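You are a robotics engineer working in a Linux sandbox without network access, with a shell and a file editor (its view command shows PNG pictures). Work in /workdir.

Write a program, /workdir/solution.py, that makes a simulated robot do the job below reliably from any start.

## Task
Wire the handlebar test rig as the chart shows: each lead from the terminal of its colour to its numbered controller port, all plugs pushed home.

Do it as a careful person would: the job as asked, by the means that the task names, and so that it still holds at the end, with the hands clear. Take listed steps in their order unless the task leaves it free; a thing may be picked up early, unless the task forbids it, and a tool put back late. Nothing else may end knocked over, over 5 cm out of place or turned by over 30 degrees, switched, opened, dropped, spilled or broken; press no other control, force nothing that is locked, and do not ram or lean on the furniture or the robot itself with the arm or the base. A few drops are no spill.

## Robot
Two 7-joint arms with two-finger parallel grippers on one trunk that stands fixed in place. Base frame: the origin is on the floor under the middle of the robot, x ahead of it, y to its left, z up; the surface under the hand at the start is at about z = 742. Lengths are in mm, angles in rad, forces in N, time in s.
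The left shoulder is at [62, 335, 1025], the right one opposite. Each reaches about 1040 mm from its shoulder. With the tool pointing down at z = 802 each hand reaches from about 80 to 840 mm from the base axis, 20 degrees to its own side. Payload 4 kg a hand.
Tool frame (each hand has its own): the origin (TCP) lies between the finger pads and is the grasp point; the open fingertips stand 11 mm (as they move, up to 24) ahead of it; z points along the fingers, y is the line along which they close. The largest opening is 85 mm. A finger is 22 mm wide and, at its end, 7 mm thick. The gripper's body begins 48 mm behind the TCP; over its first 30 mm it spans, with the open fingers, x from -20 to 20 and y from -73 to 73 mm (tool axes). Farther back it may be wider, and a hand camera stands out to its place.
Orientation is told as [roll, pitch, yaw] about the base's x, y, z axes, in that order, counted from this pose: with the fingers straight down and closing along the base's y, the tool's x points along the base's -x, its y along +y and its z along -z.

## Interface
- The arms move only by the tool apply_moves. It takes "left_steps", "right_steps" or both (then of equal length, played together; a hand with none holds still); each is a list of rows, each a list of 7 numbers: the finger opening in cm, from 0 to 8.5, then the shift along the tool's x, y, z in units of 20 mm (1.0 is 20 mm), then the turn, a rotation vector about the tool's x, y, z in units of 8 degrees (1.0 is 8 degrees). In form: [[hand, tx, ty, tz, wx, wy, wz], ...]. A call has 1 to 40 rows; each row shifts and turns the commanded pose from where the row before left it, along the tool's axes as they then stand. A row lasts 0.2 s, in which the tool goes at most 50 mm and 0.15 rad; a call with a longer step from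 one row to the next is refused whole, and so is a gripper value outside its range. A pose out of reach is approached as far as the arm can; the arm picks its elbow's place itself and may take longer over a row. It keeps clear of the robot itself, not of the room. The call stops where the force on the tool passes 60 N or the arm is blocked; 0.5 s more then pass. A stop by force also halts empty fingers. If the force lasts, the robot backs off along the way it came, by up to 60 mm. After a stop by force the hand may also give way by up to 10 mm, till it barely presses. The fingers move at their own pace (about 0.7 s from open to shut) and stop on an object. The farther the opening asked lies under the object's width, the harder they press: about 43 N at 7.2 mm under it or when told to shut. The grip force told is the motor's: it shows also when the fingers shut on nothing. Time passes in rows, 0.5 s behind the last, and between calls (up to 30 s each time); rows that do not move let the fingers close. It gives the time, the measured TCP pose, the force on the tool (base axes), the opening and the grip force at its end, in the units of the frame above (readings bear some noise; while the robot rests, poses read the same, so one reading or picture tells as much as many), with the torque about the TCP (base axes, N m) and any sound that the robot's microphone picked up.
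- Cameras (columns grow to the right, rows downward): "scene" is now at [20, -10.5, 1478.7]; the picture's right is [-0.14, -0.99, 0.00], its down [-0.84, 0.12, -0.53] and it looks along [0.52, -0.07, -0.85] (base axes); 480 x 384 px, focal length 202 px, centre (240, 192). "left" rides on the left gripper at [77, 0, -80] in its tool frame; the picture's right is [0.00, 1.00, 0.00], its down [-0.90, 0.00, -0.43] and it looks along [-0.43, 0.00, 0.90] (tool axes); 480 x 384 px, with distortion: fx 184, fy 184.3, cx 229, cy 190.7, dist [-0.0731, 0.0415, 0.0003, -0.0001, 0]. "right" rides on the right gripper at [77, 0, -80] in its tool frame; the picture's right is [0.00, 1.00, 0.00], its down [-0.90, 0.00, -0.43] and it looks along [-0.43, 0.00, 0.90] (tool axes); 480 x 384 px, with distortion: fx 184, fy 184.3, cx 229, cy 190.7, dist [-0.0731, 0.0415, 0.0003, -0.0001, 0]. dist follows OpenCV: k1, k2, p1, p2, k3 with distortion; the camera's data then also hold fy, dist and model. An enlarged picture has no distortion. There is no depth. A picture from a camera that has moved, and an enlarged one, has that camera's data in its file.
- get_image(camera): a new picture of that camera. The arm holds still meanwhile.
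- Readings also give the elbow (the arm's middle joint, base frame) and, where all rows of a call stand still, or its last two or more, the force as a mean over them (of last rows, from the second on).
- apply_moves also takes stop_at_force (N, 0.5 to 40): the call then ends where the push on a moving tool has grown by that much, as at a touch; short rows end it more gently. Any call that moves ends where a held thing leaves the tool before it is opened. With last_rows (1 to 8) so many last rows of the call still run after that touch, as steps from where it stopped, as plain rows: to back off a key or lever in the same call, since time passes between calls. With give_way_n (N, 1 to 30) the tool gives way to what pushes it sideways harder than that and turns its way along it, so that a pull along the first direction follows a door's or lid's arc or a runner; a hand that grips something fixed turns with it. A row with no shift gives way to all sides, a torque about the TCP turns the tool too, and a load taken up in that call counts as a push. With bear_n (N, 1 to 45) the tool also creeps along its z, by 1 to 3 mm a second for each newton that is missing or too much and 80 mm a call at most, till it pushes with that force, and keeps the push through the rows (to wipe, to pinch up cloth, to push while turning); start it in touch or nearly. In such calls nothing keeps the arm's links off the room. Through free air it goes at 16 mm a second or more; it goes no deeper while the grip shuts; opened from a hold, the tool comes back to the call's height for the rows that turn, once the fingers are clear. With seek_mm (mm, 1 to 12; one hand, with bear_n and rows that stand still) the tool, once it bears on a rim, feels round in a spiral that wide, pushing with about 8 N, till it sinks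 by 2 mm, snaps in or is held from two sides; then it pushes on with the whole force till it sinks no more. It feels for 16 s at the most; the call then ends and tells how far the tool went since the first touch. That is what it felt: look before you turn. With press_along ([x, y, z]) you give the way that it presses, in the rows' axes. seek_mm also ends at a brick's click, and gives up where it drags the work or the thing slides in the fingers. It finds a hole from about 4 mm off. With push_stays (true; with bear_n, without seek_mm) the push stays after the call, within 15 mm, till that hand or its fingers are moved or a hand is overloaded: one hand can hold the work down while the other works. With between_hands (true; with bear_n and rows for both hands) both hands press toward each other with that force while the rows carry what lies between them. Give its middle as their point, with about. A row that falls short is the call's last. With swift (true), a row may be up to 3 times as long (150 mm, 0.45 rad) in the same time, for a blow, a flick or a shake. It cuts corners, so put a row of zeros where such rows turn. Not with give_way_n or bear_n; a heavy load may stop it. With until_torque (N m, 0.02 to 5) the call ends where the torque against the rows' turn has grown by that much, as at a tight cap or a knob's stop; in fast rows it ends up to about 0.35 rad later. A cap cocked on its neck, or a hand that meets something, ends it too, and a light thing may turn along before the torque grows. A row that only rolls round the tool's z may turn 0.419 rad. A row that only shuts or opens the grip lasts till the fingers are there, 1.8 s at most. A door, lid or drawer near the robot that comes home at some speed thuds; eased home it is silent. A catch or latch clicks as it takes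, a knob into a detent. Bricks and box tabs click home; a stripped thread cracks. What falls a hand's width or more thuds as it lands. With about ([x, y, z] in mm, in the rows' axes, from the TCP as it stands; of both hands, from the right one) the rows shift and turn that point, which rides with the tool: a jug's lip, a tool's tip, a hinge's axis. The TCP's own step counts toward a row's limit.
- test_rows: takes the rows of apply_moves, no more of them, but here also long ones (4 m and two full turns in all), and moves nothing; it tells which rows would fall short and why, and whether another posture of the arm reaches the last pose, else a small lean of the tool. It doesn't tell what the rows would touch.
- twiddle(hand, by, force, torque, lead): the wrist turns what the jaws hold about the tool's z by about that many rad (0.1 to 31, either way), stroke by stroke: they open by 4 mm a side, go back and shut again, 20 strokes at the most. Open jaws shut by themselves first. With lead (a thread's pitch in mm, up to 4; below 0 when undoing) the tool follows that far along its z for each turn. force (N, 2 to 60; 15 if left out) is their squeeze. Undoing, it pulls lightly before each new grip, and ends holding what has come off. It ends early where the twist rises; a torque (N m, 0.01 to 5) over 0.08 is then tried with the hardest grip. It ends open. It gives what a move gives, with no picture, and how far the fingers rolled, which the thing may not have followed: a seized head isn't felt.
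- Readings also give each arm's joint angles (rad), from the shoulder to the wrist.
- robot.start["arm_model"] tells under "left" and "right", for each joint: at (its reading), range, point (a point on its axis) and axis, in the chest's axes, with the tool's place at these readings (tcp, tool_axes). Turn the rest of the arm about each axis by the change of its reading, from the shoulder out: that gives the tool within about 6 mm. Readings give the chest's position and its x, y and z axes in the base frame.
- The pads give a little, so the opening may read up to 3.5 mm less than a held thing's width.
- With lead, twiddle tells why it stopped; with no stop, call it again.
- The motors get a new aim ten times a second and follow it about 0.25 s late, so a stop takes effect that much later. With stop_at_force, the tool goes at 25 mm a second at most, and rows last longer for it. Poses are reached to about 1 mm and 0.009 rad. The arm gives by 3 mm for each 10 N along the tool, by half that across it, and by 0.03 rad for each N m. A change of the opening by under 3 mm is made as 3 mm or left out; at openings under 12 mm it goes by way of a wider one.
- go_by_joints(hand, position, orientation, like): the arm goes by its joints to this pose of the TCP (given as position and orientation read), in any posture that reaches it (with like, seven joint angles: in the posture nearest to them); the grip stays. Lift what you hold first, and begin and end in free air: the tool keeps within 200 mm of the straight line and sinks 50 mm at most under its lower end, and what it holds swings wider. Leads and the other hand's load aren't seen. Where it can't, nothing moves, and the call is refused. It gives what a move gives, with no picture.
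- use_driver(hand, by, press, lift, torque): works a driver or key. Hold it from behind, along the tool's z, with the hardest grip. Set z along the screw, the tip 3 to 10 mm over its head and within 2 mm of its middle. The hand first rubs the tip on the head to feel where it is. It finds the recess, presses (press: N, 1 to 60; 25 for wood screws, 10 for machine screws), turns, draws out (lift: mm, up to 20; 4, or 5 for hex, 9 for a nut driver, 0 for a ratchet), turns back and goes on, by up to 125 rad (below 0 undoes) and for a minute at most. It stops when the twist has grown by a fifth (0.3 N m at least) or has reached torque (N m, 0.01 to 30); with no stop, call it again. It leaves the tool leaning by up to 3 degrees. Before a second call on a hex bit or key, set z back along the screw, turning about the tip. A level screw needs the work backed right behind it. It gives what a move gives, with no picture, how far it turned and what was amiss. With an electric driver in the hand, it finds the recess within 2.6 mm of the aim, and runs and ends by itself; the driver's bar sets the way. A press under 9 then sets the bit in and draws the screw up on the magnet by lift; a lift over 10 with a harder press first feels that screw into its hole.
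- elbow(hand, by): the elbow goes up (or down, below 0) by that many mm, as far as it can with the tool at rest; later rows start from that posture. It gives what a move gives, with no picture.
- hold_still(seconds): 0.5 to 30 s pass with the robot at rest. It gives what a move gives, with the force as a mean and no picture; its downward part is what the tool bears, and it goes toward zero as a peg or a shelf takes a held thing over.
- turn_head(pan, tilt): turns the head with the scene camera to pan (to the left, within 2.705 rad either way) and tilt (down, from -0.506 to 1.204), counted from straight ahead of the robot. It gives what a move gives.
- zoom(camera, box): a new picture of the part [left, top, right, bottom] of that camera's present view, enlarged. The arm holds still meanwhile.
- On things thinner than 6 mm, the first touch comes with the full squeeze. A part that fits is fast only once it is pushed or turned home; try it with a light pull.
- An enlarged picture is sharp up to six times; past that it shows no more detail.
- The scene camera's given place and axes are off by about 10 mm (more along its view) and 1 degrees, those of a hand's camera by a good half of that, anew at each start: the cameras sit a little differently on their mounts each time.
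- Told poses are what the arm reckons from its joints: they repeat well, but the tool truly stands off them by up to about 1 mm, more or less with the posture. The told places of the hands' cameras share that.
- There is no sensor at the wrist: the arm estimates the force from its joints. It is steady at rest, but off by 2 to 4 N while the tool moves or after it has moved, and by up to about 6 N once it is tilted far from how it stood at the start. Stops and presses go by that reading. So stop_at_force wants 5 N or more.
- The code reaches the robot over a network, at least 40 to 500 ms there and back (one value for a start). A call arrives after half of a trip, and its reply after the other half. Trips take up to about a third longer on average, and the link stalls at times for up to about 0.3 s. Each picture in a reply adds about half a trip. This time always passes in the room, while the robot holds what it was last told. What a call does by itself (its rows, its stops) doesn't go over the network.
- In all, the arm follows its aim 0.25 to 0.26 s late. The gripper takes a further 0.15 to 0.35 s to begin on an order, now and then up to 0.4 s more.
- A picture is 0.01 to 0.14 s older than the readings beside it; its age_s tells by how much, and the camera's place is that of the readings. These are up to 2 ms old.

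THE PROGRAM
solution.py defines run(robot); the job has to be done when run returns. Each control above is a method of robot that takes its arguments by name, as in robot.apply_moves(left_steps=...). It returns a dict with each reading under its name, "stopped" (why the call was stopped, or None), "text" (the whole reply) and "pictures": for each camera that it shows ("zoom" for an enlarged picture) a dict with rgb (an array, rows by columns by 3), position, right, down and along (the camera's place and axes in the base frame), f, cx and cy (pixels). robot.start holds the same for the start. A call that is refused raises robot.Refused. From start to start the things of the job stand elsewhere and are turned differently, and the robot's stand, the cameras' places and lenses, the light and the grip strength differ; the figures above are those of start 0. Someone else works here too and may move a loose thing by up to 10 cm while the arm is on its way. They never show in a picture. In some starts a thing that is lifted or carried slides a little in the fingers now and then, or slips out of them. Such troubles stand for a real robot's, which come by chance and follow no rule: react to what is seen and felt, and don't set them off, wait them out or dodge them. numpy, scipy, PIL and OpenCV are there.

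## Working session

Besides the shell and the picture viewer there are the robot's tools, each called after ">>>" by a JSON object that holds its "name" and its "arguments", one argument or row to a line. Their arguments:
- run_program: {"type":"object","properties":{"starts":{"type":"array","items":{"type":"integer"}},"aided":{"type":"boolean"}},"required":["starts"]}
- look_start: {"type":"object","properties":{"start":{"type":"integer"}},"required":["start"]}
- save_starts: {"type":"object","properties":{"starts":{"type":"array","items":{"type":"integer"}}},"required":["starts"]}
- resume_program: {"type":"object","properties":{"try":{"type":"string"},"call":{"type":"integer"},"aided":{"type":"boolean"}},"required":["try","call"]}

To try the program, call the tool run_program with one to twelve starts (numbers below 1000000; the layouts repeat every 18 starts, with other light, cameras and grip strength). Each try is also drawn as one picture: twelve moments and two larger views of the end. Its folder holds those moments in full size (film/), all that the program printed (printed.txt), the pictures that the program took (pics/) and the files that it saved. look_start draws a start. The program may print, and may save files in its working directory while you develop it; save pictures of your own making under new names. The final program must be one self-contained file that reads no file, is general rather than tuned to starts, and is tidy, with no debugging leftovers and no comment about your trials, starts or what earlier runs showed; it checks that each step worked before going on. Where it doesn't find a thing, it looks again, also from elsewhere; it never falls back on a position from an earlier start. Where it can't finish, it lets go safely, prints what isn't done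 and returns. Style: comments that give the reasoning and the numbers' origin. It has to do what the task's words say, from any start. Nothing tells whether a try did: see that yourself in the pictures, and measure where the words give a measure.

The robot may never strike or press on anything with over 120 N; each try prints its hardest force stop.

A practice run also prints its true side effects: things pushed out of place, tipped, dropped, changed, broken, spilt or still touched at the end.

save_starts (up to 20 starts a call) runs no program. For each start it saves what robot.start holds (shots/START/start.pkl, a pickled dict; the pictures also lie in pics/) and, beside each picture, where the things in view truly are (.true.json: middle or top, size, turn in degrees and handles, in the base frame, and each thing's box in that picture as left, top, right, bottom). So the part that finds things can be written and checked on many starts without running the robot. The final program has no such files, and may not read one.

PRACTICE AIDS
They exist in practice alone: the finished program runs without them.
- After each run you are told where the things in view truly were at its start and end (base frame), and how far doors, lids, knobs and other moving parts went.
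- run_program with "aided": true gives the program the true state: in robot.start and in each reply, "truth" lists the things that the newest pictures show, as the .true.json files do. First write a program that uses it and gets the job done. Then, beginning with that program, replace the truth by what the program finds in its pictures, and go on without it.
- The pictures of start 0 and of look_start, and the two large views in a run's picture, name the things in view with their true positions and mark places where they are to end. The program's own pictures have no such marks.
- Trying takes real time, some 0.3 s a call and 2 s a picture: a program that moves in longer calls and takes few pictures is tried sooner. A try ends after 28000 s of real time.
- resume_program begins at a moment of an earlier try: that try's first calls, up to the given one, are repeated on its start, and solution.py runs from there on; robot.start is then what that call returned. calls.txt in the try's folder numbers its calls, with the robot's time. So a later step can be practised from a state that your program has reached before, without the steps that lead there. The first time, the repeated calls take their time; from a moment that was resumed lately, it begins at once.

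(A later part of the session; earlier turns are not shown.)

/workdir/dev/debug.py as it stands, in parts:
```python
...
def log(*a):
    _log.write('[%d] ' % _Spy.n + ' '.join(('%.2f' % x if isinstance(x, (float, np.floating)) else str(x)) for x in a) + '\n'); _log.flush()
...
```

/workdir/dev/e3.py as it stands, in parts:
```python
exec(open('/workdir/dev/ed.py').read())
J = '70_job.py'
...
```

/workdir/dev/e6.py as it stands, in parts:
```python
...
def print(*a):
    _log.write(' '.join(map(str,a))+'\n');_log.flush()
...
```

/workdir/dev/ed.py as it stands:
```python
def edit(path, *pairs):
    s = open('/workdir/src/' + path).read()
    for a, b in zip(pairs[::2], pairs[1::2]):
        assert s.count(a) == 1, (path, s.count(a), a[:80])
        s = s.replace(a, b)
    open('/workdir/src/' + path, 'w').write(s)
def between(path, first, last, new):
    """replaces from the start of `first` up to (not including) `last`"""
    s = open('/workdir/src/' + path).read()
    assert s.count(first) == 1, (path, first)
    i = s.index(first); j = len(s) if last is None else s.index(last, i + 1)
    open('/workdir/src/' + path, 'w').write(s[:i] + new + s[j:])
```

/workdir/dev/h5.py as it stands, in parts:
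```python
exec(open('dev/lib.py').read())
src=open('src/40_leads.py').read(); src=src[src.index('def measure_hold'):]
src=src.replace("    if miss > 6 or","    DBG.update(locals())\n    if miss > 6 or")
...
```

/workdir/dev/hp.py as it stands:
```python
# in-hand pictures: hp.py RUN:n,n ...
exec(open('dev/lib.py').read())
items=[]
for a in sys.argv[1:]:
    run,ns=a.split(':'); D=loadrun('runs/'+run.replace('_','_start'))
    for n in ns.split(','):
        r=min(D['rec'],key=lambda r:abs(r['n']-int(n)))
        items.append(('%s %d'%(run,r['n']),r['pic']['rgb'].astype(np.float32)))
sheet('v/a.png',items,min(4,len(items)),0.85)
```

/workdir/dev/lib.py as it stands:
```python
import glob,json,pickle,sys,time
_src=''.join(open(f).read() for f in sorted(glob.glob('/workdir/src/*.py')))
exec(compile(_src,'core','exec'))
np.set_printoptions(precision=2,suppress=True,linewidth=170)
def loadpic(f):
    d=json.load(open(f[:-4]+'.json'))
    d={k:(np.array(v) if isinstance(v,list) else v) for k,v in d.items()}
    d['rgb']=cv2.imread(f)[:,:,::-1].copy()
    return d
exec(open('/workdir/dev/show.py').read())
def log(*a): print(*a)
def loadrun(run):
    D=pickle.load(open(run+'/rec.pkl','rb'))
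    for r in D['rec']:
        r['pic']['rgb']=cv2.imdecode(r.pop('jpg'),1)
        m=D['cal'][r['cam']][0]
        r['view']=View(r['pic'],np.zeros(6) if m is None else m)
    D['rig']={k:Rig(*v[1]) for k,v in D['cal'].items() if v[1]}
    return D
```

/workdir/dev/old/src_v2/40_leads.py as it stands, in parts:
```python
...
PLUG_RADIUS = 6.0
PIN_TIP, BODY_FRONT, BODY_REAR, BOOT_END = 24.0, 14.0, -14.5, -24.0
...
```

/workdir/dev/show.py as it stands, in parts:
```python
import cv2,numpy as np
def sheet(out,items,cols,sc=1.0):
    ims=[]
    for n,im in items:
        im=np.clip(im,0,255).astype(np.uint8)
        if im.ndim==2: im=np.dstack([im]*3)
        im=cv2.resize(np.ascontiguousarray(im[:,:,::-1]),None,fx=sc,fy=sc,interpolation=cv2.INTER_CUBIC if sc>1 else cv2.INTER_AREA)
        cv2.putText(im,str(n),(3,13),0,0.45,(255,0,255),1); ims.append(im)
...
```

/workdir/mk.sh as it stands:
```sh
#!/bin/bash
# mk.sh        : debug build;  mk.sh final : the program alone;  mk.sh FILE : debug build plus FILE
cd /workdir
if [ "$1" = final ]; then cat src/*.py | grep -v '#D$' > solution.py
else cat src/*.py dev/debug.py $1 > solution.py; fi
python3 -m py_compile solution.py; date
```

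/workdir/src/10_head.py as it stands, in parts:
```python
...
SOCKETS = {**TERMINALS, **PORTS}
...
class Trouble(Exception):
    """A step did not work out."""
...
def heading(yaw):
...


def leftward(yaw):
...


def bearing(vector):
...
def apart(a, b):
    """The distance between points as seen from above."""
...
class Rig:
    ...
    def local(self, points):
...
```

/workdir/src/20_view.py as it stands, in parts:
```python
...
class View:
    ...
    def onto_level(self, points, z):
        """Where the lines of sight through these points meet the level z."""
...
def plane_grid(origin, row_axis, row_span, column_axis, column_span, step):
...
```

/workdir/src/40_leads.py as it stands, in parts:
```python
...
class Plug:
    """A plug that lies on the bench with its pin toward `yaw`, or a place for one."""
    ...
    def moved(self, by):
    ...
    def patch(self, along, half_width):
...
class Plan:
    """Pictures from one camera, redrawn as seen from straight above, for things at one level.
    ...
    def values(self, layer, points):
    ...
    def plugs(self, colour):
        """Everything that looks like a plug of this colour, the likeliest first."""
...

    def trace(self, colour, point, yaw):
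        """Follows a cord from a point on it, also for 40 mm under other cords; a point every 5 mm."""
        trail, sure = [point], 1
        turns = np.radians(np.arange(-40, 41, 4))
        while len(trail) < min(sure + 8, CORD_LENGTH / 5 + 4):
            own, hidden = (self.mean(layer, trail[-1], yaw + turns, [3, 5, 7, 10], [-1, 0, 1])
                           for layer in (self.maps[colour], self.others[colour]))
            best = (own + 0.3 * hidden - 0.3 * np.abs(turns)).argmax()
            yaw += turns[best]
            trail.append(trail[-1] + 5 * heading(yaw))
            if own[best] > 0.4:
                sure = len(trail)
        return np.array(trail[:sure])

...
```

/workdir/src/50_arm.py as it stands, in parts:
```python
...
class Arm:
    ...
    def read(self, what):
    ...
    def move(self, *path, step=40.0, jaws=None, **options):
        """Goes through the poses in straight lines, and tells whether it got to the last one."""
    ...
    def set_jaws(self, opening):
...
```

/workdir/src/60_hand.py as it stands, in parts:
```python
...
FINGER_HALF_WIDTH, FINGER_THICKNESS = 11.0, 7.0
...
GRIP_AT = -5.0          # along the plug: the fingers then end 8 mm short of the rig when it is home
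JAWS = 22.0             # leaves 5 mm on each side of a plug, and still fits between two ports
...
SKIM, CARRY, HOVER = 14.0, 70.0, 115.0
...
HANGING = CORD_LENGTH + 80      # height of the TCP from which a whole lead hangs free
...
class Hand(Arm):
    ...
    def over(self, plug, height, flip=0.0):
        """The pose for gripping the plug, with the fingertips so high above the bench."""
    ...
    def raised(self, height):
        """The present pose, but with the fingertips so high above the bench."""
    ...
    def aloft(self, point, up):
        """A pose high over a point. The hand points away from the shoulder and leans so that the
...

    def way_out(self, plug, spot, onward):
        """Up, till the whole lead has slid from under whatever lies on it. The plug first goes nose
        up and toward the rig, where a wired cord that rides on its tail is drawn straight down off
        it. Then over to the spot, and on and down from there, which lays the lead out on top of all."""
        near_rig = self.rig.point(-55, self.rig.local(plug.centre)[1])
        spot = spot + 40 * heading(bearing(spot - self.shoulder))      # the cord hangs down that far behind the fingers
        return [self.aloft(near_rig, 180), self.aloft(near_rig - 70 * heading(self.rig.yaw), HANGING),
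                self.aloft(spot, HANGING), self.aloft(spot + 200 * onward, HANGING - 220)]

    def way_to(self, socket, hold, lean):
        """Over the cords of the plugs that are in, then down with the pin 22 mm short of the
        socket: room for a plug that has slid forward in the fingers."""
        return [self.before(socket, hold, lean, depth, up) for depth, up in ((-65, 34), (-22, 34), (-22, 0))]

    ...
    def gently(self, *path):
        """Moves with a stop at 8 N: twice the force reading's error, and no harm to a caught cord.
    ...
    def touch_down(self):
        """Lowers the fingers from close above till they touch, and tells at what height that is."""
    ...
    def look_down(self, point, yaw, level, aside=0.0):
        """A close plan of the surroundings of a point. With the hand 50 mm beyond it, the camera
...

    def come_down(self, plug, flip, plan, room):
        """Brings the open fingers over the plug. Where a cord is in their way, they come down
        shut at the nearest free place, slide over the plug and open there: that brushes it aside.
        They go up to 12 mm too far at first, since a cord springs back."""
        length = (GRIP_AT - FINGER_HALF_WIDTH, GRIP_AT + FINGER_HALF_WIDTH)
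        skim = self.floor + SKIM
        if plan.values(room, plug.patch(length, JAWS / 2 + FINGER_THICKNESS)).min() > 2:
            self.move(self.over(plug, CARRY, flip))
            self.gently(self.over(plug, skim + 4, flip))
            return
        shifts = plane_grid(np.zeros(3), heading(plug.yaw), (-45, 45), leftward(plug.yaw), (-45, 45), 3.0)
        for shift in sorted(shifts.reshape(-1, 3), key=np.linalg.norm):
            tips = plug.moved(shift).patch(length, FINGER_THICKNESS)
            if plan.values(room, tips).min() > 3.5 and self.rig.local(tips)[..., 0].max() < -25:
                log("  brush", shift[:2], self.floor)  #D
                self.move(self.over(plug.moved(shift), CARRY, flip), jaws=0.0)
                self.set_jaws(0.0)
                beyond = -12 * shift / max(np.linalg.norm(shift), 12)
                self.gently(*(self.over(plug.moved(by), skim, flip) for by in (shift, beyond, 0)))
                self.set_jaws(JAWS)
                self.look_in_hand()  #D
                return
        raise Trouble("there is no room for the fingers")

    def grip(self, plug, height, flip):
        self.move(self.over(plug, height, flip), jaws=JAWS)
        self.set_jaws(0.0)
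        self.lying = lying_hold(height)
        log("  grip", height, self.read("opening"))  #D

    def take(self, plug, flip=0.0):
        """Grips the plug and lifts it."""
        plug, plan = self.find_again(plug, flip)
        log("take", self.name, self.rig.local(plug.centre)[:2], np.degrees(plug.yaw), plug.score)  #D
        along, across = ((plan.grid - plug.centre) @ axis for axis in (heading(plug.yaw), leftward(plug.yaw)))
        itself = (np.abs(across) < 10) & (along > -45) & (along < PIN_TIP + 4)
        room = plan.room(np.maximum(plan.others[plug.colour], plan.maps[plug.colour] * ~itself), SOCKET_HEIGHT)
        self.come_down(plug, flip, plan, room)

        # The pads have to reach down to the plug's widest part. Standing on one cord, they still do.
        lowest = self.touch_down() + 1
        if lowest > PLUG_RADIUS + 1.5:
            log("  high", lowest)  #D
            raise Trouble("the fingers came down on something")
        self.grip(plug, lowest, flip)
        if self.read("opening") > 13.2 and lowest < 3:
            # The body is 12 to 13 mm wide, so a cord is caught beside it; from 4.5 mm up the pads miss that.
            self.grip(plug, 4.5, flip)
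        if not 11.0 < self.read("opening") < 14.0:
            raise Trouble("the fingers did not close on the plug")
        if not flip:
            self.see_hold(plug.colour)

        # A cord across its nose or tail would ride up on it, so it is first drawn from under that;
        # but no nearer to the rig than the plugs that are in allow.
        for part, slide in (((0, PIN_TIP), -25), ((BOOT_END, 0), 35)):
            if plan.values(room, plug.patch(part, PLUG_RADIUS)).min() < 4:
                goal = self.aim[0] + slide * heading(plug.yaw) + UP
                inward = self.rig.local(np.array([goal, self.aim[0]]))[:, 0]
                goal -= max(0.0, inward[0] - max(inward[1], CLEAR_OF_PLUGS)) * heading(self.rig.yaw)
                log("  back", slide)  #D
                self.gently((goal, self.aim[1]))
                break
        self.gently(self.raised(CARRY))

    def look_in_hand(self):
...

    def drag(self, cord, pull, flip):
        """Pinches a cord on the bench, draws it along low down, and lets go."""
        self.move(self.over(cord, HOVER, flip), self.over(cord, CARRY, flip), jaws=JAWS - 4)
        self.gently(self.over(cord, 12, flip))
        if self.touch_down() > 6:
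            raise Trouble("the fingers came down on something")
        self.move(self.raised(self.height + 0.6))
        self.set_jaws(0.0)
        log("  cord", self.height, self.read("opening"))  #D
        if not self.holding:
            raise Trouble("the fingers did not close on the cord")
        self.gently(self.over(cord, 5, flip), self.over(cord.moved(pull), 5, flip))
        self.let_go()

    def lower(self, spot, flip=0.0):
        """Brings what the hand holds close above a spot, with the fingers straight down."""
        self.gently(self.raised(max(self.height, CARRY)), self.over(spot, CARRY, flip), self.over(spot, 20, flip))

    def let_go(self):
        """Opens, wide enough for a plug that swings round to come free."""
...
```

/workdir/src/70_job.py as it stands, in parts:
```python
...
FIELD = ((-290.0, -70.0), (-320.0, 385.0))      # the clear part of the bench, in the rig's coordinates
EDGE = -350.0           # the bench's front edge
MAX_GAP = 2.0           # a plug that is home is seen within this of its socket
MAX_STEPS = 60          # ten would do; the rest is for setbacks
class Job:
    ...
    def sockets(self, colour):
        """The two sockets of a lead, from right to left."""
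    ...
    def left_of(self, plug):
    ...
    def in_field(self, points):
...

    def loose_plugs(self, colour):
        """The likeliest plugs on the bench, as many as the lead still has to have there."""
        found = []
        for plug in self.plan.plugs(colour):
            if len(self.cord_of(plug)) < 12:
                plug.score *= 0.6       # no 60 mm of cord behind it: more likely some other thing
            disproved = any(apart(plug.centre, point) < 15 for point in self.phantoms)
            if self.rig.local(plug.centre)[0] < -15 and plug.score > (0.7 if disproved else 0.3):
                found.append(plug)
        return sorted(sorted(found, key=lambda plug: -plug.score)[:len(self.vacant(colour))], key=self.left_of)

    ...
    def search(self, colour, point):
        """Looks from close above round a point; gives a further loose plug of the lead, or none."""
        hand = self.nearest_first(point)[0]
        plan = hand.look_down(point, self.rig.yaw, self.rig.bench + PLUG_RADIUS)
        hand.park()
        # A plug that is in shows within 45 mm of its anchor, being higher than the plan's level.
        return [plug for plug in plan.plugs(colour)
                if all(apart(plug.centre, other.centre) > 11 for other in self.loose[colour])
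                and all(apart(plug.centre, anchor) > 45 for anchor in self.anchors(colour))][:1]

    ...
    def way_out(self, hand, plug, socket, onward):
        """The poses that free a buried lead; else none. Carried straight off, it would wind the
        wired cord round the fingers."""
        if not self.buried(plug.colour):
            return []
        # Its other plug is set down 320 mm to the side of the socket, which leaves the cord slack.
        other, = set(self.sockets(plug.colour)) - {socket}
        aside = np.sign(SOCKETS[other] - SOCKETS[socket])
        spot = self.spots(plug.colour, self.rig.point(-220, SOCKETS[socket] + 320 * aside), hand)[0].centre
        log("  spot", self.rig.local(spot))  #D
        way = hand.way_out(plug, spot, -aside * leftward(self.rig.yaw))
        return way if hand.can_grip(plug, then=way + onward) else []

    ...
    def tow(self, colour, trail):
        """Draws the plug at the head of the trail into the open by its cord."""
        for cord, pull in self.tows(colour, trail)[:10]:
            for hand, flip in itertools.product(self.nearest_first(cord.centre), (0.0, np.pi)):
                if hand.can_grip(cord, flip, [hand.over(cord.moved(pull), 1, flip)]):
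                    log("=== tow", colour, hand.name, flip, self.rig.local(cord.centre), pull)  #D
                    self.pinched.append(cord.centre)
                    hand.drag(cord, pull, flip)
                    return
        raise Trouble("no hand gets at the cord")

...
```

View /workdir/v/a.png

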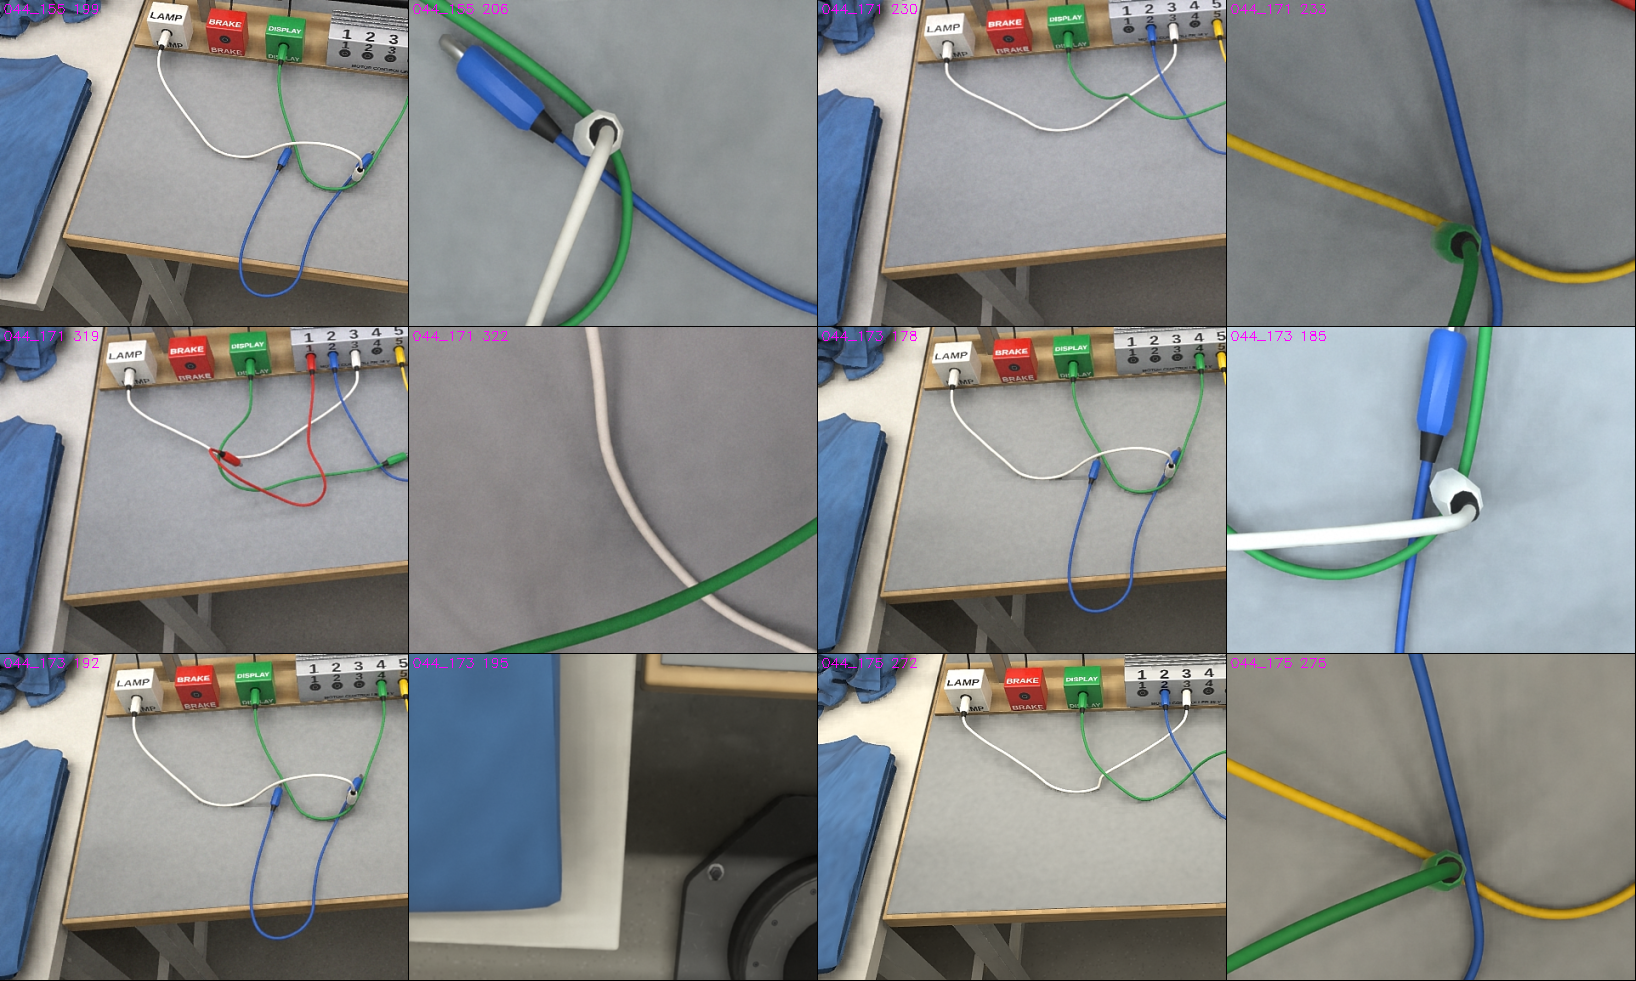

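```bash
cd /workdir && python3 - <<'E'
exec(open('dev/lib.py').read())
for s,lo,hi in ((176,208,222),(176,288,318),(176,347,362),(155,246,260),(155,343,356)):
    D=loadrun('runs/044_start%d'%s)
    print(s,[(r['n'],r['cam'][0]) for r in D['rec'] if lo<r['n']<hi])
E
python3 dev/hp.py 044_176:212,219,292,299,308,315,353,360 044_155:250,257,347,354
```

```text
176 [(209, 's'), (210, 's'), (212, 'r'), (219, 'r')]
176 [(289, 's'), (290, 's'), (292, 'r'), (299, 'r'), (305, 's'), (306, 's'), (308, 'r'), (315, 'r')]
176 [(351, 'r'), (353, 'r'), (360, 'r')]
155 [(247, 's'), (248, 's'), (250, 'r'), (257, 'r')]
155 [(344, 's'), (345, 's'), (347, 'l'), (354, 'l')]
```

View /workdir/v/a.png

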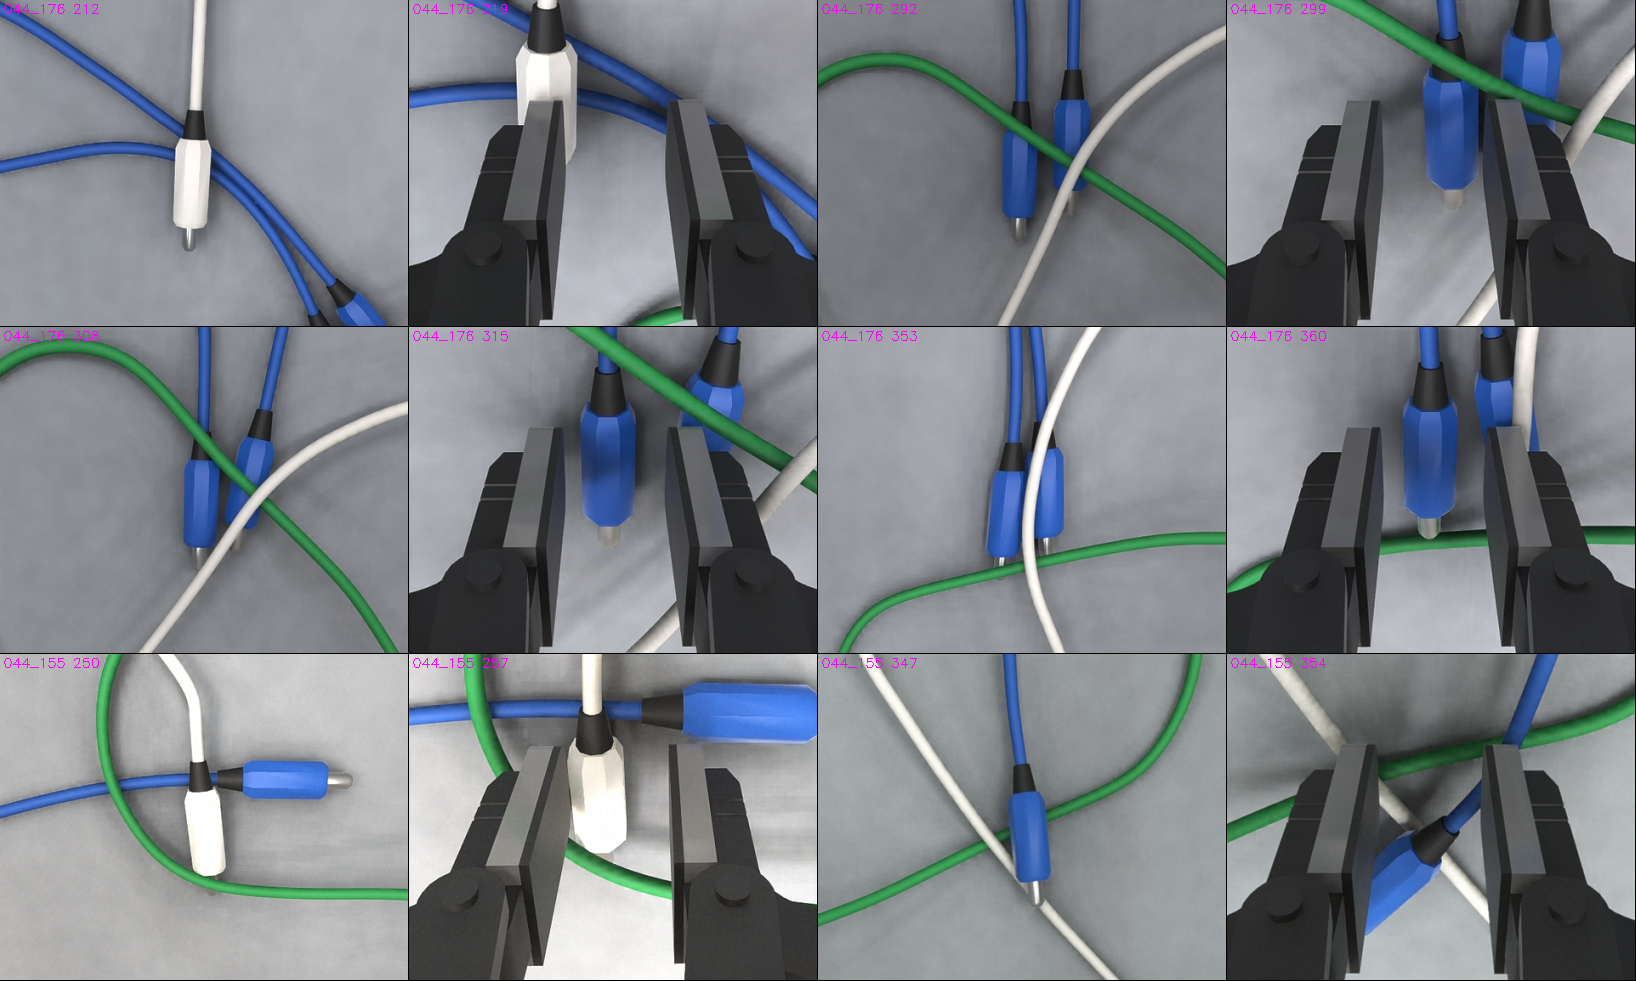

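```bash
cd /workdir && rm -rf dev/old/src_v8 && cp -r src dev/old/src_v8 && cat src/20_view.py | sed -n 1,60p && python3 - <<'E'
exec(open('/workdir/dev/ed.py').read())
between('src/60_hand.py','    def way_out(self, plug, spot, onward):','    def way_to(', '''    def way_out(self, plug, spot, onward):
        """Up, till the whole lead has slid from under whatever lies on it. The plug first goes nose
        up and toward the rig, where a wired cord that rides on its tail is drawn straight down off
        it. Then over the spot and down in an arc round it, which lays the lead out on top of all.
        The arc keeps the cord stretched and draws the other plug flat; else it may stay on its pin."""
        near_rig = self.rig.point(-55, self.rig.local(plug.centre)[1])
        spot = spot + 40 * heading(bearing(spot - self.shoulder))      # the cord hangs down that far behind the fingers
        return [self.aloft(near_rig, 180), self.aloft(near_rig - 70 * heading(self.rig.yaw), HANGING),
                *(self.aloft(spot + far * onward, up) for far, up in ((0, HANGING), (0, 455), (265, 380), (470, 150)))]

''')
between('src/60_hand.py','    def come_down(self','    def grip(self', '''    def find_cord(self, cord, eye, flip):
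        """A cord may arch high over the bench, so it is sought all along the line of sight from
        the eye that saw it first. Gives the lowest place where it is, and the height of that."""
        point = cord.point(GRIP_AT)
        sight = point + np.arange(-6, 75, 2)[:, None] * (eye - point) / (eye - point)[2]
        plan = self.look_down(sight[15], cord.yaw + flip, point[2])
        seen = plan.values(cv2.blur(plan.maps[cord.colour], (9, 9)), plan.view.onto_level(sight, point[2]))
        if seen.max() < 0.3:
            raise Trouble("the cord is not where it seemed to be")
        found = sight[np.argmax(seen > 0.8 * seen.max())]
        log("  cord at", self.rig.local(point), self.rig.local(found), seen.max())  #D
        return cord.moved(found - point), found[2] - self.rig.bench

    def come_down(self, plug, flip, plan, room):
        """Brings the open fingers over the plug. Where a cord is in their way, they come down shut
        at the nearest free place, slide over the plug and open there: that brushes it aside. They
        go up to 12 mm too far at first, since a cord springs back. Gives that place, from the plug."""
        length = (GRIP_AT - FINGER_HALF_WIDTH, GRIP_AT + FINGER_HALF_WIDTH)
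        skim = self.floor + SKIM
        if plan.values(room, plug.patch(length, JAWS / 2 + FINGER_THICKNESS)).min() > 2 or plan.on_top(plug):
            log("  straight", plan.on_top(plug))  #D
            self.move(self.over(plug, CARRY, flip))
            self.gently(self.over(plug, skim + 4, flip))
            return np.zeros(3)
        shifts = plane_grid(np.zeros(3), heading(plug.yaw), (-45, 45), leftward(plug.yaw), (-45, 45), 3.0)
        for shift in sorted(shifts.reshape(-1, 3), key=np.linalg.norm):
            tips = plug.moved(shift).patch(length, FINGER_THICKNESS)
            if plan.values(room, tips).min() > 3.5 and self.rig.local(tips)[..., 0].max() < -25:
                log("  brush", shift[:2], self.floor)  #D
                self.move(self.over(plug.moved(shift), CARRY, flip), jaws=0.0)
                self.set_jaws(0.0)
                beyond = -12 * shift / max(np.linalg.norm(shift), 12)
                self.gently(*(self.over(plug.moved(by), skim, flip) for by in (shift, beyond, 0)))
                self.set_jaws(JAWS)
                self.look_in_hand()  #D
                return shift
        raise Trouble("there is no room for the fingers")

''')
edit('src/60_hand.py','        self.come_down(plug, flip, plan, room)\n','        from_ahead = self.come_down(plug, flip, plan, room) @ heading(plug.yaw) > 1\n',
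'''        # A cord across its nose or tail would ride up on it, so it is first drawn from under that;
        # but no nearer to the rig than the plugs that are in allow.
        for part, slide in (((0, PIN_TIP), -25), ((BOOT_END, 0), 35)):
''','''        # A cord across its nose or tail would ride up on it, so it is first drawn from under that;
        # but no nearer to the rig than the plugs that are in allow. One that lay across its middle
        # is now at the end that it was brushed to.
        nose, tail = ((0, PIN_TIP), -25), ((BOOT_END, 0), 35)
        for part, slide in (tail, nose) if from_ahead else (nose, tail):
''')
between('src/60_hand.py','    def drag(self','    def lower(self','''    def drag(self, cord, pull, flip, eye):
        """Pinches a cord, draws it along low down, and lets go."""
        cord, height = self.find_cord(cord, eye, flip)
        self.move(self.over(cord, HOVER, flip), jaws=JAWS - 4)
        self.gently(self.over(cord, max(height - 15, 12), flip))
        if height < 25:     # a higher one is between the pads by now
            if self.touch_down() > 6:
                raise Trouble("the fingers came down on something")
            self.move(self.raised(self.height + 0.6))
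        self.set_jaws(0.0)
        log("  cord", self.height, self.read("opening"))  #D
        if not self.holding:
            raise Trouble("the fingers did not close on the cord")
        self.gently(self.raised(max(self.height, 5)), self.over(cord.moved(pull), 5, flip))
        self.let_go()

''')
edit('src/40_leads.py','''    def trace(self, colour, point, yaw):''','''    def on_top(self, plug):
        """Whether a plug lies on another lead's cord: that comes right up to it, but hides none of it."""
        room = self.room(self.others[plug.colour], 0)
        hidden, met = (self.values(room, plug.patch((BOOT_END, BODY_FRONT), width)).min() < 1 for width in (1, PLUG_RADIUS + 2))
        return met and not hidden

    def trace(self, colour, point, yaw):''')
edit('src/70_job.py','hand.drag(cord, pull, flip)','hand.drag(cord, pull, flip, self.plan.view.position)',
'''            disproved = any(apart(plug.centre, point) < 15 for point in self.phantoms)
            if self.rig.local(plug.centre)[0] < -15 and plug.score > (0.7 if disproved else 0.3):
                found.append(plug)
''','''            if self.believed(plug) and self.rig.local(plug.centre)[1] > FIELD[1][0] - 30:
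                found.append(plug)
''',
'''    def loose_plugs(self, colour):
        """The likeliest plugs on the bench, as many as the lead still has to have there."""
''','''    def believed(self, plug):
        """A loose plug has to be on the bench, and to look the more like one, the more often a
        closer look at that place has shown none."""
        inward, left, _ = self.rig.local(plug.centre)
        doubts = sum(apart(plug.centre, point) < 15 for point in self.phantoms)
        return EDGE < inward < -15 and left < LEFT_EDGE and plug.score > 0.3 + 0.4 * doubts

    def loose_plugs(self, colour):
        """The likeliest plugs on the bench, as many as the lead still has to have there. Other
        things stand to the right of the field; there only a cord that leads to a plug counts."""
''',
'''        return [plug for plug in plan.plugs(colour)
                if all(apart(plug.centre, other.centre) > 11 for other in self.loose[colour])
''','''        return [plug for plug in plan.plugs(colour) if self.believed(plug)
                and all(apart(plug.centre, other.centre) > 11 for other in self.loose[colour])
''',
'''EDGE = -350.0           # the bench's front edge
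''','''EDGE, LEFT_EDGE = -350.0, 400.0     # where the bench ends in front and on the left
''')
between('src/70_job.py','        # Its other plug is set down 320 mm','        return way if hand.can_grip','''        # Its other plug is to lie 300 mm to the side of the socket, which leaves the cord slack.
        # It is set down 45 mm short of there, since it is drawn on as it tips over.
        other, = set(self.sockets(plug.colour)) - {socket}
        aside = np.sign(SOCKETS[other] - SOCKETS[socket])
        back = 45 * aside * leftward(self.rig.yaw)
        spots = self.spots(plug.colour, self.rig.point(-230, SOCKETS[socket] + 300 * aside), hand)
        spot = next(spot.centre + back for spot in spots if self.in_field(spot.centre + 1.5 * back))
        log("  spot", self.rig.local(spot - back))  #D
        way = hand.way_out(plug, spot, heading(bearing(self.rig.point(-160, SOCKETS[socket]) - spot)))
''')
E
grep -n "spot\|loose" runs/044_start1{55,71,73,75,76}/log.txt | grep -A1 spot | cut -c1-200 | head -50
```

```text
# ---------------------------------------------------------------- pictures

class View:
    """A picture with its camera. `mount` corrects the told place: a shift and a rotation
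    vector, both in the camera's own axes, so that it holds wherever the camera goes."""

    def __init__(self, picture, mount=np.zeros(6)):
        self.picture = picture
        self.rgb = picture["rgb"]
        told = np.array([picture["right"], picture["down"], picture["along"]], float)
        self.position = picture["position"] + mount[:3] @ told
        self.axes = Rotation.from_rotvec(mount[3:]).as_matrix() @ told
        self.focal = np.array([picture["f"], picture.get("fy", picture["f"])])
        self.centre = np.array([picture["cx"], picture["cy"]])
        self.dist = np.array(picture.get("dist", np.zeros(5)), float)

    def project(self, points):
        """Pixels of points in the room, by OpenCV's lens model."""
        local = (points - self.position) @ self.axes.T
        depth = np.maximum(local[..., 2], 1e-3)
        x, y = local[..., 0] / depth, local[..., 1] / depth
        k1, k2, p1, p2, k3 = self.dist
        r2 = x * x + y * y
        radial = 1 + r2 * (k1 + r2 * (k2 + r2 * k3))
        bent = np.stack([x * radial + 2 * p1 * x * y + p2 * (r2 + 2 * x * x),
                         y * radial + 2 * p2 * x * y + p1 * (r2 + 2 * y * y)], -1)
        return bent * self.focal + self.centre

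    def onto_level(self, points, z):
        """Where the lines of sight through these points meet the level z."""
        sight = points - self.position
        return self.position + sight * (z - self.position[2]) / sight[..., 2:]

    def sample(self, grid):
        """The picture at a grid of points in the room, and which of them it shows."""
        pixels = np.clip(self.project(grid) - 0.5, -1e4, 1e4).astype(np.float32)    # centres lie at halves
        rows, columns = self.rgb.shape[:2]
        shown = ((pixels >= 0) & (pixels <= [columns - 1, rows - 1])).all(-1)
        image = cv2.remap(self.rgb, pixels, None, cv2.INTER_LINEAR, borderMode=cv2.BORDER_REPLICATE)
        return image.astype(np.float32), shown

    def zoom_box(self, points):
        """The smallest box of the picture's shape that holds the points; six times at the most."""
        pixels = self.project(np.reshape(points, (-1, 3)))
        size = np.array(self.rgb.shape[1::-1], float)
        half = size * np.clip((np.ptp(pixels, axis=0) / size).max(), 1 / 6, 1) / 2
        middle = np.clip((pixels.min(0) + pixels.max(0)) / 2, half, size - half)
        return [int(round(v)) for v in (*(middle - half), *(middle + half))]


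def plane_grid(origin, row_axis, row_span, column_axis, column_span, step):
    rows = np.arange(row_span[0], row_span[1] + step / 2, step)
    columns = np.arange(column_span[0], column_span[1] + step / 2, step)
    return origin + rows[:, None, None] * row_axis + columns[None, :, None] * column_axis


def ramp(value, low, high):
    """A soft threshold: 0 at `low`, 1 at `high`."""
runs/044_start155/log.txt:88:[167]   spot [-230.  -10.  -36.]
runs/044_start155/log.txt:104:[200] loose {'white': [], 'red': [(-103, -281, 0, 0.97), (-105, -209, 0, 0.97)], 'blue': [(-161, 18, -27, 0.57), (-171, 132, -14, 0.99)]}
--
runs/044_start155/log.txt:179:[305]   spot [-160.  200.  -36.]
runs/044_start155/log.txt:198:[345] loose {'white': [(-88, 38, -70, 0.99)], 'red': [(-103, -281, 0, 0.99), (-106, -209, 0, 0.88)], 'blue': [(-153, 127, 89, 0.87)]}
--
runs/044_start155/log.txt:236:[394]   spot [-230.  350.  -36.]
runs/044_start155/log.txt:255:[428] loose {'white': [(-89, 46, -74, 0.92)], 'red': [(-210, 318, 86, 0.99)]}
--
runs/044_start171/log.txt:72:[137]   spot [-220.  190.  -36.]
runs/044_start171/log.txt:87:[171] loose {'red': [(-70, -244, 28, 0.82), (-107, -182, 28, 0.95)], 'green': [(-66, 265, -5, 0.81), (-57, 336, -3, 0.79)], 'blue': [(-188, 165, 77, 0.96)]}
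--
runs/044_start171/log.txt:107:[197]   spot [-170. -160.  -36.]
runs/044_start171/log.txt:125:[231] loose {'red': [(-70, -244, 28, 0.82), (-107, -182, 29, 0.92)], 'green': [(-141, -118, 140, 0.47)]}
--
runs/044_start171/log.txt:174:[286]   spot [-230.  350.  -36.]
runs/044_start171/log.txt:193:[320] loose {'red': [(-150, 194, -127, 0.42)], 'green': [(-175, -43, -69, 0.89)]}
--
runs/044_start173/log.txt:74:[139]   spot [-230.  -10.  -36.]
runs/044_start173/log.txt:95:[179] loose {'white': [], 'red': [(-103, -281, 0, 0.91), (-105, -210, 1, 0.9)], 'blue': [(-157, 16, -29, 0.43), (-170, 133, -13, 0.96)]}
--
runs/044_start173/log.txt:138:[228]   spot [-240.  190.  -36.]
runs/044_start173/log.txt:150:[247] loose {'white': [(-176, 29, -171, 0.99)], 'red': [(-103, -281, 0, 0.91), (-105, -210, 1, 0.91)], 'blue': [(-161, 19, -30, 0.56), (-170, 133, -13, 0.95)]}
runs/044_start173/log.txt:152:[247]   spot [-240.  190.  -36.]
runs/044_start173/log.txt:164:[266] loose {'white': [(-185, 36, -155, 0.99)], 'red': [(-103, -281, 0, 0.92), (-105, -210, 1, 0.91)], 'blue': [(-163, 21, -29, 0.63), (-170, 133, -13, 0.95)]}
--
runs/044_start173/log.txt:174:[279]   spot [-150.  230.  -36.]
runs/044_start173/log.txt:189:[300] loose {'white': [(-176, 48, -134, 0.88)], 'red': [(-103, -282, 0, 0.9), (-105, -210, 1, 0.91)], 'blue': [(-216, 94, -70, 0.94), (-171, 137, -30, 0.96)]}
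--
runs/044_start173/log.txt:199:[313]   spot [-250.  130.  -36.]
runs/044_start173/log.txt:216:[347] loose {'white': [(-176, 48, -134, 0.88)], 'red': [(-103, -281, 0, 0.92), (-105, -210, 1, 0.92)], 'blue': [(-231, 84, 72, 0.95)]}
--
runs/044_start173/log.txt:238:[378]   spot [-230.  350.  -36.]
runs/044_start173/log.txt:257:[412] loose {'white': [(-176, 48, -133, 0.86)], 'red': [(-207, 323, 87, 0.96)]}
--
runs/044_start175/log.txt:76:[142]   spot [-230.  180.  -36.]
runs/044_start175/log.txt:87:[169] loose {'red': [(-79, -313, -9, 0.87), (-66, -242, -9, 0.91)], 'green': [(-101, 287, -15, 0.95), (-80, 356, -14, 0.93)], 'blue': [(-143, 125, -9, 0.98), (-125, 203, -
runs/044_start175/log.txt:89:[169]   spot [-210.  170.  -36.]
runs/044_start175/log.txt:107:[209] loose {'red': [(-78, -313, -9, 0.99), (-66, -242, -9, 0.93)], 'green': [(-101, 287, -14, 0.95), (-80, 356, -14, 0.94)], 'blue': [(-188, 134, 75, 0.99)]}
--
runs/044_start175/log.txt:129:[236]   spot [-160. -170.  -36.]
runs/044_start175/log.txt:152:[273] loose {'red': [(-79, -313, -9, 0.87), (-66, -242, -9, 0.93)], 'green': [(-152, -119, 142, 0.64)]}
--
runs/044_start175/log.txt:198:[327]   spot [-240.  360.  -36.]
runs/044_start175/log.txt:217:[360] loose {'red': [(-214, 332, 93, 0.94)]}
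--
runs/044_start176/log.txt:78:[141]   spot [-240.   -0.  -36.]
runs/044_start176/log.txt:94:[175] loose {'white': [(-214, 43, -61, 0.98)], 'red': [(-142, -241, -21, 0.95), (-118, -173, -19, 0.89)], 'blue': [(-126, 73, -12, 0.92), (-143, 127, -11, 0.71)]}
--
runs/044_start176/log.txt:171:[290]   spot [-210.  220.  -36.]Traceback (most recent call last):
  File "<stdin>", line 2, in <module>
  File "<string>", line 9, in between
FileNotFoundError: [Errno 2] No such file or directory: '/workdir/src/src/60_hand.py'
```

```bash
cd /workdir && python3 - <<'E'
exec(open('/workdir/dev/ed.py').read())
between('60_hand.py','    def way_out(self, plug, spot, onward):','    def way_to(', '''    def way_out(self, plug, spot, onward):
        """Up, till the whole lead has slid from under whatever lies on it. The plug first goes nose
        up and toward the rig, where a wired cord that rides on its tail is drawn straight down off
        it. Then over the spot and down in an arc round it, which lays the lead out on top of all.
        The arc keeps the cord stretched and draws the other plug flat; else it may stay on its pin."""
        near_rig = self.rig.point(-55, self.rig.local(plug.centre)[1])
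        return [self.aloft(near_rig, 180), self.aloft(near_rig - 70 * heading(self.rig.yaw), HANGING),
                *(self.aloft(spot + far * onward, up) for far, up in ((0, HANGING), (0, 455), (265, 380), (470, 150)))]

''')
between('60_hand.py','    def come_down(self','    def grip(self', '''    def find_cord(self, cord, eye, flip):
        """A cord may arch high over the bench, so it is sought all along the line of sight from
        the eye that saw it first. Gives the lowest place where it is, and the height of that."""
        point = cord.point(GRIP_AT)
        sight = point + np.arange(-6, 75, 2)[:, None] * (eye - point) / (eye - point)[2]
        plan = self.look_down(sight[15], cord.yaw + flip, point[2])
        seen = plan.values(cv2.blur(plan.maps[cord.colour], (9, 9)), plan.view.onto_level(sight, point[2]))
        if seen.max() < 0.3:
            raise Trouble("the cord is not where it seemed to be")
        found = sight[np.argmax(seen > 0.8 * seen.max())]
        log("  cord at", self.rig.local(point), self.rig.local(found), seen.max())  #D
        return cord.moved(found - point), found[2] - self.rig.bench

    def come_down(self, plug, flip, plan, room):
        """Brings the open fingers over the plug. Where a cord is in their way, they come down shut
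        at the nearest free place, slide over the plug and open there: that brushes it aside. They
        go up to 12 mm too far at first, since a cord springs back. Gives that place, from the plug."""
        length = (GRIP_AT - FINGER_HALF_WIDTH, GRIP_AT + FINGER_HALF_WIDTH)
        skim = self.floor + SKIM
        if plan.values(room, plug.patch(length, JAWS / 2 + FINGER_THICKNESS)).min() > 2 or plan.on_top(plug):
            if plan.on_top(plug): log("  ontop")  #D
            self.move(self.over(plug, CARRY, flip))
            self.gently(self.over(plug, skim + 4, flip))
            return np.zeros(3)
        shifts = plane_grid(np.zeros(3), heading(plug.yaw), (-45, 45), leftward(plug.yaw), (-45, 45), 3.0)
        for shift in sorted(shifts.reshape(-1, 3), key=np.linalg.norm):
            tips = plug.moved(shift).patch(length, FINGER_THICKNESS)
            if plan.values(room, tips).min() > 3.5 and self.rig.local(tips)[..., 0].max() < -25:
                log("  brush", shift[:2], self.floor)  #D
                self.move(self.over(plug.moved(shift), CARRY, flip), jaws=0.0)
                self.set_jaws(0.0)
                beyond = -12 * shift / max(np.linalg.norm(shift), 12)
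                self.gently(*(self.over(plug.moved(by), skim, flip) for by in (shift, beyond, 0)))
                self.set_jaws(JAWS)
                self.look_in_hand()  #D
                return shift
        raise Trouble("there is no room for the fingers")

''')
edit('60_hand.py','        self.come_down(plug, flip, plan, room)\n','        from_ahead = self.come_down(plug, flip, plan, room) @ heading(plug.yaw) > 1\n',
'''        # A cord across its nose or tail would ride up on it, so it is first drawn from under that;
        # but no nearer to the rig than the plugs that are in allow.
        for part, slide in (((0, PIN_TIP), -25), ((BOOT_END, 0), 35)):
''','''        # A cord across its nose or tail would ride up on it, so it is first drawn from under that;
        # but no nearer to the rig than the plugs that are in allow. One that lay across its middle
        # is now at the end that it was brushed to.
        nose, tail = ((0, PIN_TIP), -25), ((BOOT_END, 0), 35)
        for part, slide in (tail, nose) if from_ahead else (nose, tail):
''')
between('60_hand.py','    def drag(self','    def lower(self','''    def drag(self, cord, pull, flip, eye):
        """Pinches a cord, draws it along low down, and lets go."""
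        cord, height = self.find_cord(cord, eye, flip)
        self.move(self.over(cord, HOVER, flip), jaws=JAWS - 4)
        self.gently(self.over(cord, max(height - 15, 12), flip))
        if height < 25:     # a higher one is between the pads by now
            if self.touch_down() > 6:
                raise Trouble("the fingers came down on something")
            self.move(self.raised(self.height + 0.6))
        self.set_jaws(0.0)
        log("  cord", self.height, self.read("opening"))  #D
        if not self.holding:
            raise Trouble("the fingers did not close on the cord")
        self.gently(self.raised(max(self.height, 5)), self.over(cord.moved(pull), 5, flip))
        self.let_go()

''')
edit('40_leads.py','''    def trace(self, colour, point, yaw):''','''    def on_top(self, plug):
        """Whether a plug lies on another lead's cord: that comes right up to it, but hides none of it."""
        room = self.room(self.others[plug.colour], 0)
        hidden, met = (self.values(room, plug.patch((BOOT_END, BODY_FRONT), width)).min() < 1 for width in (1, PLUG_RADIUS + 2))
        return met and not hidden

    def trace(self, colour, point, yaw):''')
edit('70_job.py','hand.drag(cord, pull, flip)','hand.drag(cord, pull, flip, self.plan.view.position)',
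'''            disproved = any(apart(plug.centre, point) < 15 for point in self.phantoms)
            if self.rig.local(plug.centre)[0] < -15 and plug.score > (0.7 if disproved else 0.3):
                found.append(plug)
''','''            if self.believed(plug) and self.left_of(plug) > FIELD[1][0] - 30:
                found.append(plug)
''',
'''    def loose_plugs(self, colour):
        """The likeliest plugs on the bench, as many as the lead still has to have there."""
''','''    def believed(self, plug):
        """A loose plug has to be on the bench, and to look the more like one, the more often a
        closer look at that place has shown none."""
        inward, left, _ = self.rig.local(plug.centre)
        doubts = sum(apart(plug.centre, point) < 15 for point in self.phantoms)
        return EDGE < inward < -15 and left < LEFT_EDGE and plug.score > 0.3 + 0.4 * doubts

    def loose_plugs(self, colour):
        """The likeliest plugs on the bench, as many as the lead still has to have there. Other
        things stand to the right of the field; there a plug only counts if its cord leads to it."""
''',
'''        return [plug for plug in plan.plugs(colour)
                if all(apart(plug.centre, other.centre) > 11 for other in self.loose[colour])
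''','''        return [plug for plug in plan.plugs(colour) if self.believed(plug)
                and all(apart(plug.centre, other.centre) > 11 for other in self.loose[colour])
''',
'''EDGE = -350.0           # the bench's front edge
''','''EDGE, LEFT_EDGE = -350.0, 400.0     # where the bench ends in front and on the left
''')
between('70_job.py','        # Its other plug is set down 320 mm','        return way if hand.can_grip','''        # Its other plug is to lie 300 mm to the side of the socket, which leaves the cord slack.
        # It is set down 45 mm short of there, since it is drawn on as it tips over.
        other, = set(self.sockets(plug.colour)) - {socket}
        aside = np.sign(SOCKETS[other] - SOCKETS[socket])
        back = 45 * aside * leftward(self.rig.yaw)
        spots = self.spots(plug.colour, self.rig.point(-230, SOCKETS[socket] + 300 * aside), hand)
        spot = next(spot.centre + back for spot in spots if self.in_field(spot.centre + 1.5 * back))
        log("  spot", self.rig.local(spot - back))  #D
        way = hand.way_out(plug, spot, heading(bearing(self.rig.point(-160, SOCKETS[socket]) - spot)))
''')
E
cat dev/lg2.py | head -60; ./mk.sh && python3 -c "import ast;ast.parse(open('solution.py').read())"
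```

```text
import sys,re
# one line per step, terse: lg2.py RUN [lo hi]
for run in [a for a in sys.argv[1:] if not a.isdigit()]:
    nums=[int(a) for a in sys.argv[1:] if a.isdigit()] or [0,10**6]
    print('#',run); out=[]; last=None; order=''
    for l in open(run+'/log.txt'):
        m=re.match(r'\[(\d+)\] (.*)',l.rstrip()); n,t=(int(m[1]),m[2]) if m else (nums[0],l.rstrip())
        if not nums[0]<=n<=nums[1]: continue
        t=re.sub(r'(-?\d+)\.\d*',r'\1',t) if not t.startswith('  hold') and not t.startswith('  grip') else t
        t=re.sub(r'\[ +','[',re.sub(r'(?<=\S)  +',' ',t)).replace(' ]',']')
        if t.startswith('order'):
            o=''.join(w[0] for w in re.findall(r"'(\w+)'",t))
            if o!=order: out.append('<%s>'%o); order=o
        elif t.startswith('==='): out.append('%d %s'%(n,t[4:].replace('connect ','').replace(' -36]',']').replace('right','R').replace('left','L')))
        elif t.startswith('TROUBLE'):
            if t!=last: out.append('!! %d %s\n'%(n,t[8:]))
            last=t; continue
        elif t.startswith('take') and out: out[-1]+=' from'+' '.join(t.split()[2:-1])
        elif t.startswith('  stopped'): out.append('!stop@%d '%n+' '.join(re.findall(r'\[[^\]]*\]',t)))
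        elif re.match(r'  (seek|brush|back|rise|high)|HEARD|INSPECT|STOP|SHORT|Trace|\w*Error',t): out.append(('%d '%n if t[0]!=' ' else '')+t.strip()[:(75 if t[0]=='S' else 14 if 'seek' in t else 40)])
        if t.startswith('==='): last=None
    print(' ; '.join(out).replace('\n ; ','\n'))
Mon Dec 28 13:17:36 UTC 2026
```

```bash
cd /workdir && sed -i 's/r.  (seek|brush|back|rise|high)|HEARD/r'"'"'  (seek|brush|back|rise|high|ontop|cord at)|HEARD/; s/14 if .seek. in t else 40/14 if "seek" in t else 50/' dev/lg2.py && cat > dev/ontop.py <<'E'
exec(open('dev/lib.py').read())
import re
def log(*a): pass
items=[]
for run in sorted(glob.glob('runs/%s_start*'%sys.argv[1])):
    D=loadrun(run); L=open(run+'/log.txt').read().splitlines(); col=None
    for i,l in enumerate(L):
        m=re.match(r'\[(\d+)\] === (connect|relay) (\w+)',l)
        if m: col=m[3]
        m=re.match(r'\[(\d+)\] take (\w+) \[ *(\S+) +(\S+) *\] (\S+)',l)
        if not m: continue
        n=int(m[1]); r=[r for r in D['rec'] if r['n']<=n][-1]; rig=D['rig'][m[2]]
        c=rig.point(float(m[3]),float(m[4]),-36); yaw=np.radians(float(m[5]))
        plan=Plan([r['view']],c,yaw,(-110,90),(-100,100),0.5)
        if plan.on_top(Plug(col,c,yaw)):
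            nxt=[x for x in L[i+1:i+8] if 'brush' in x or 'TROUBLE' in x]
            items.append(('%s %d %s'%(run[-3:],n,'BT'[:len(nxt)]),r['pic']['rgb'].astype(np.float32)))
print(len(items))
sheet('v/a.png',items[:18],6,0.55)
E
python3 dev/ontop.py 044
```

```text
13
```

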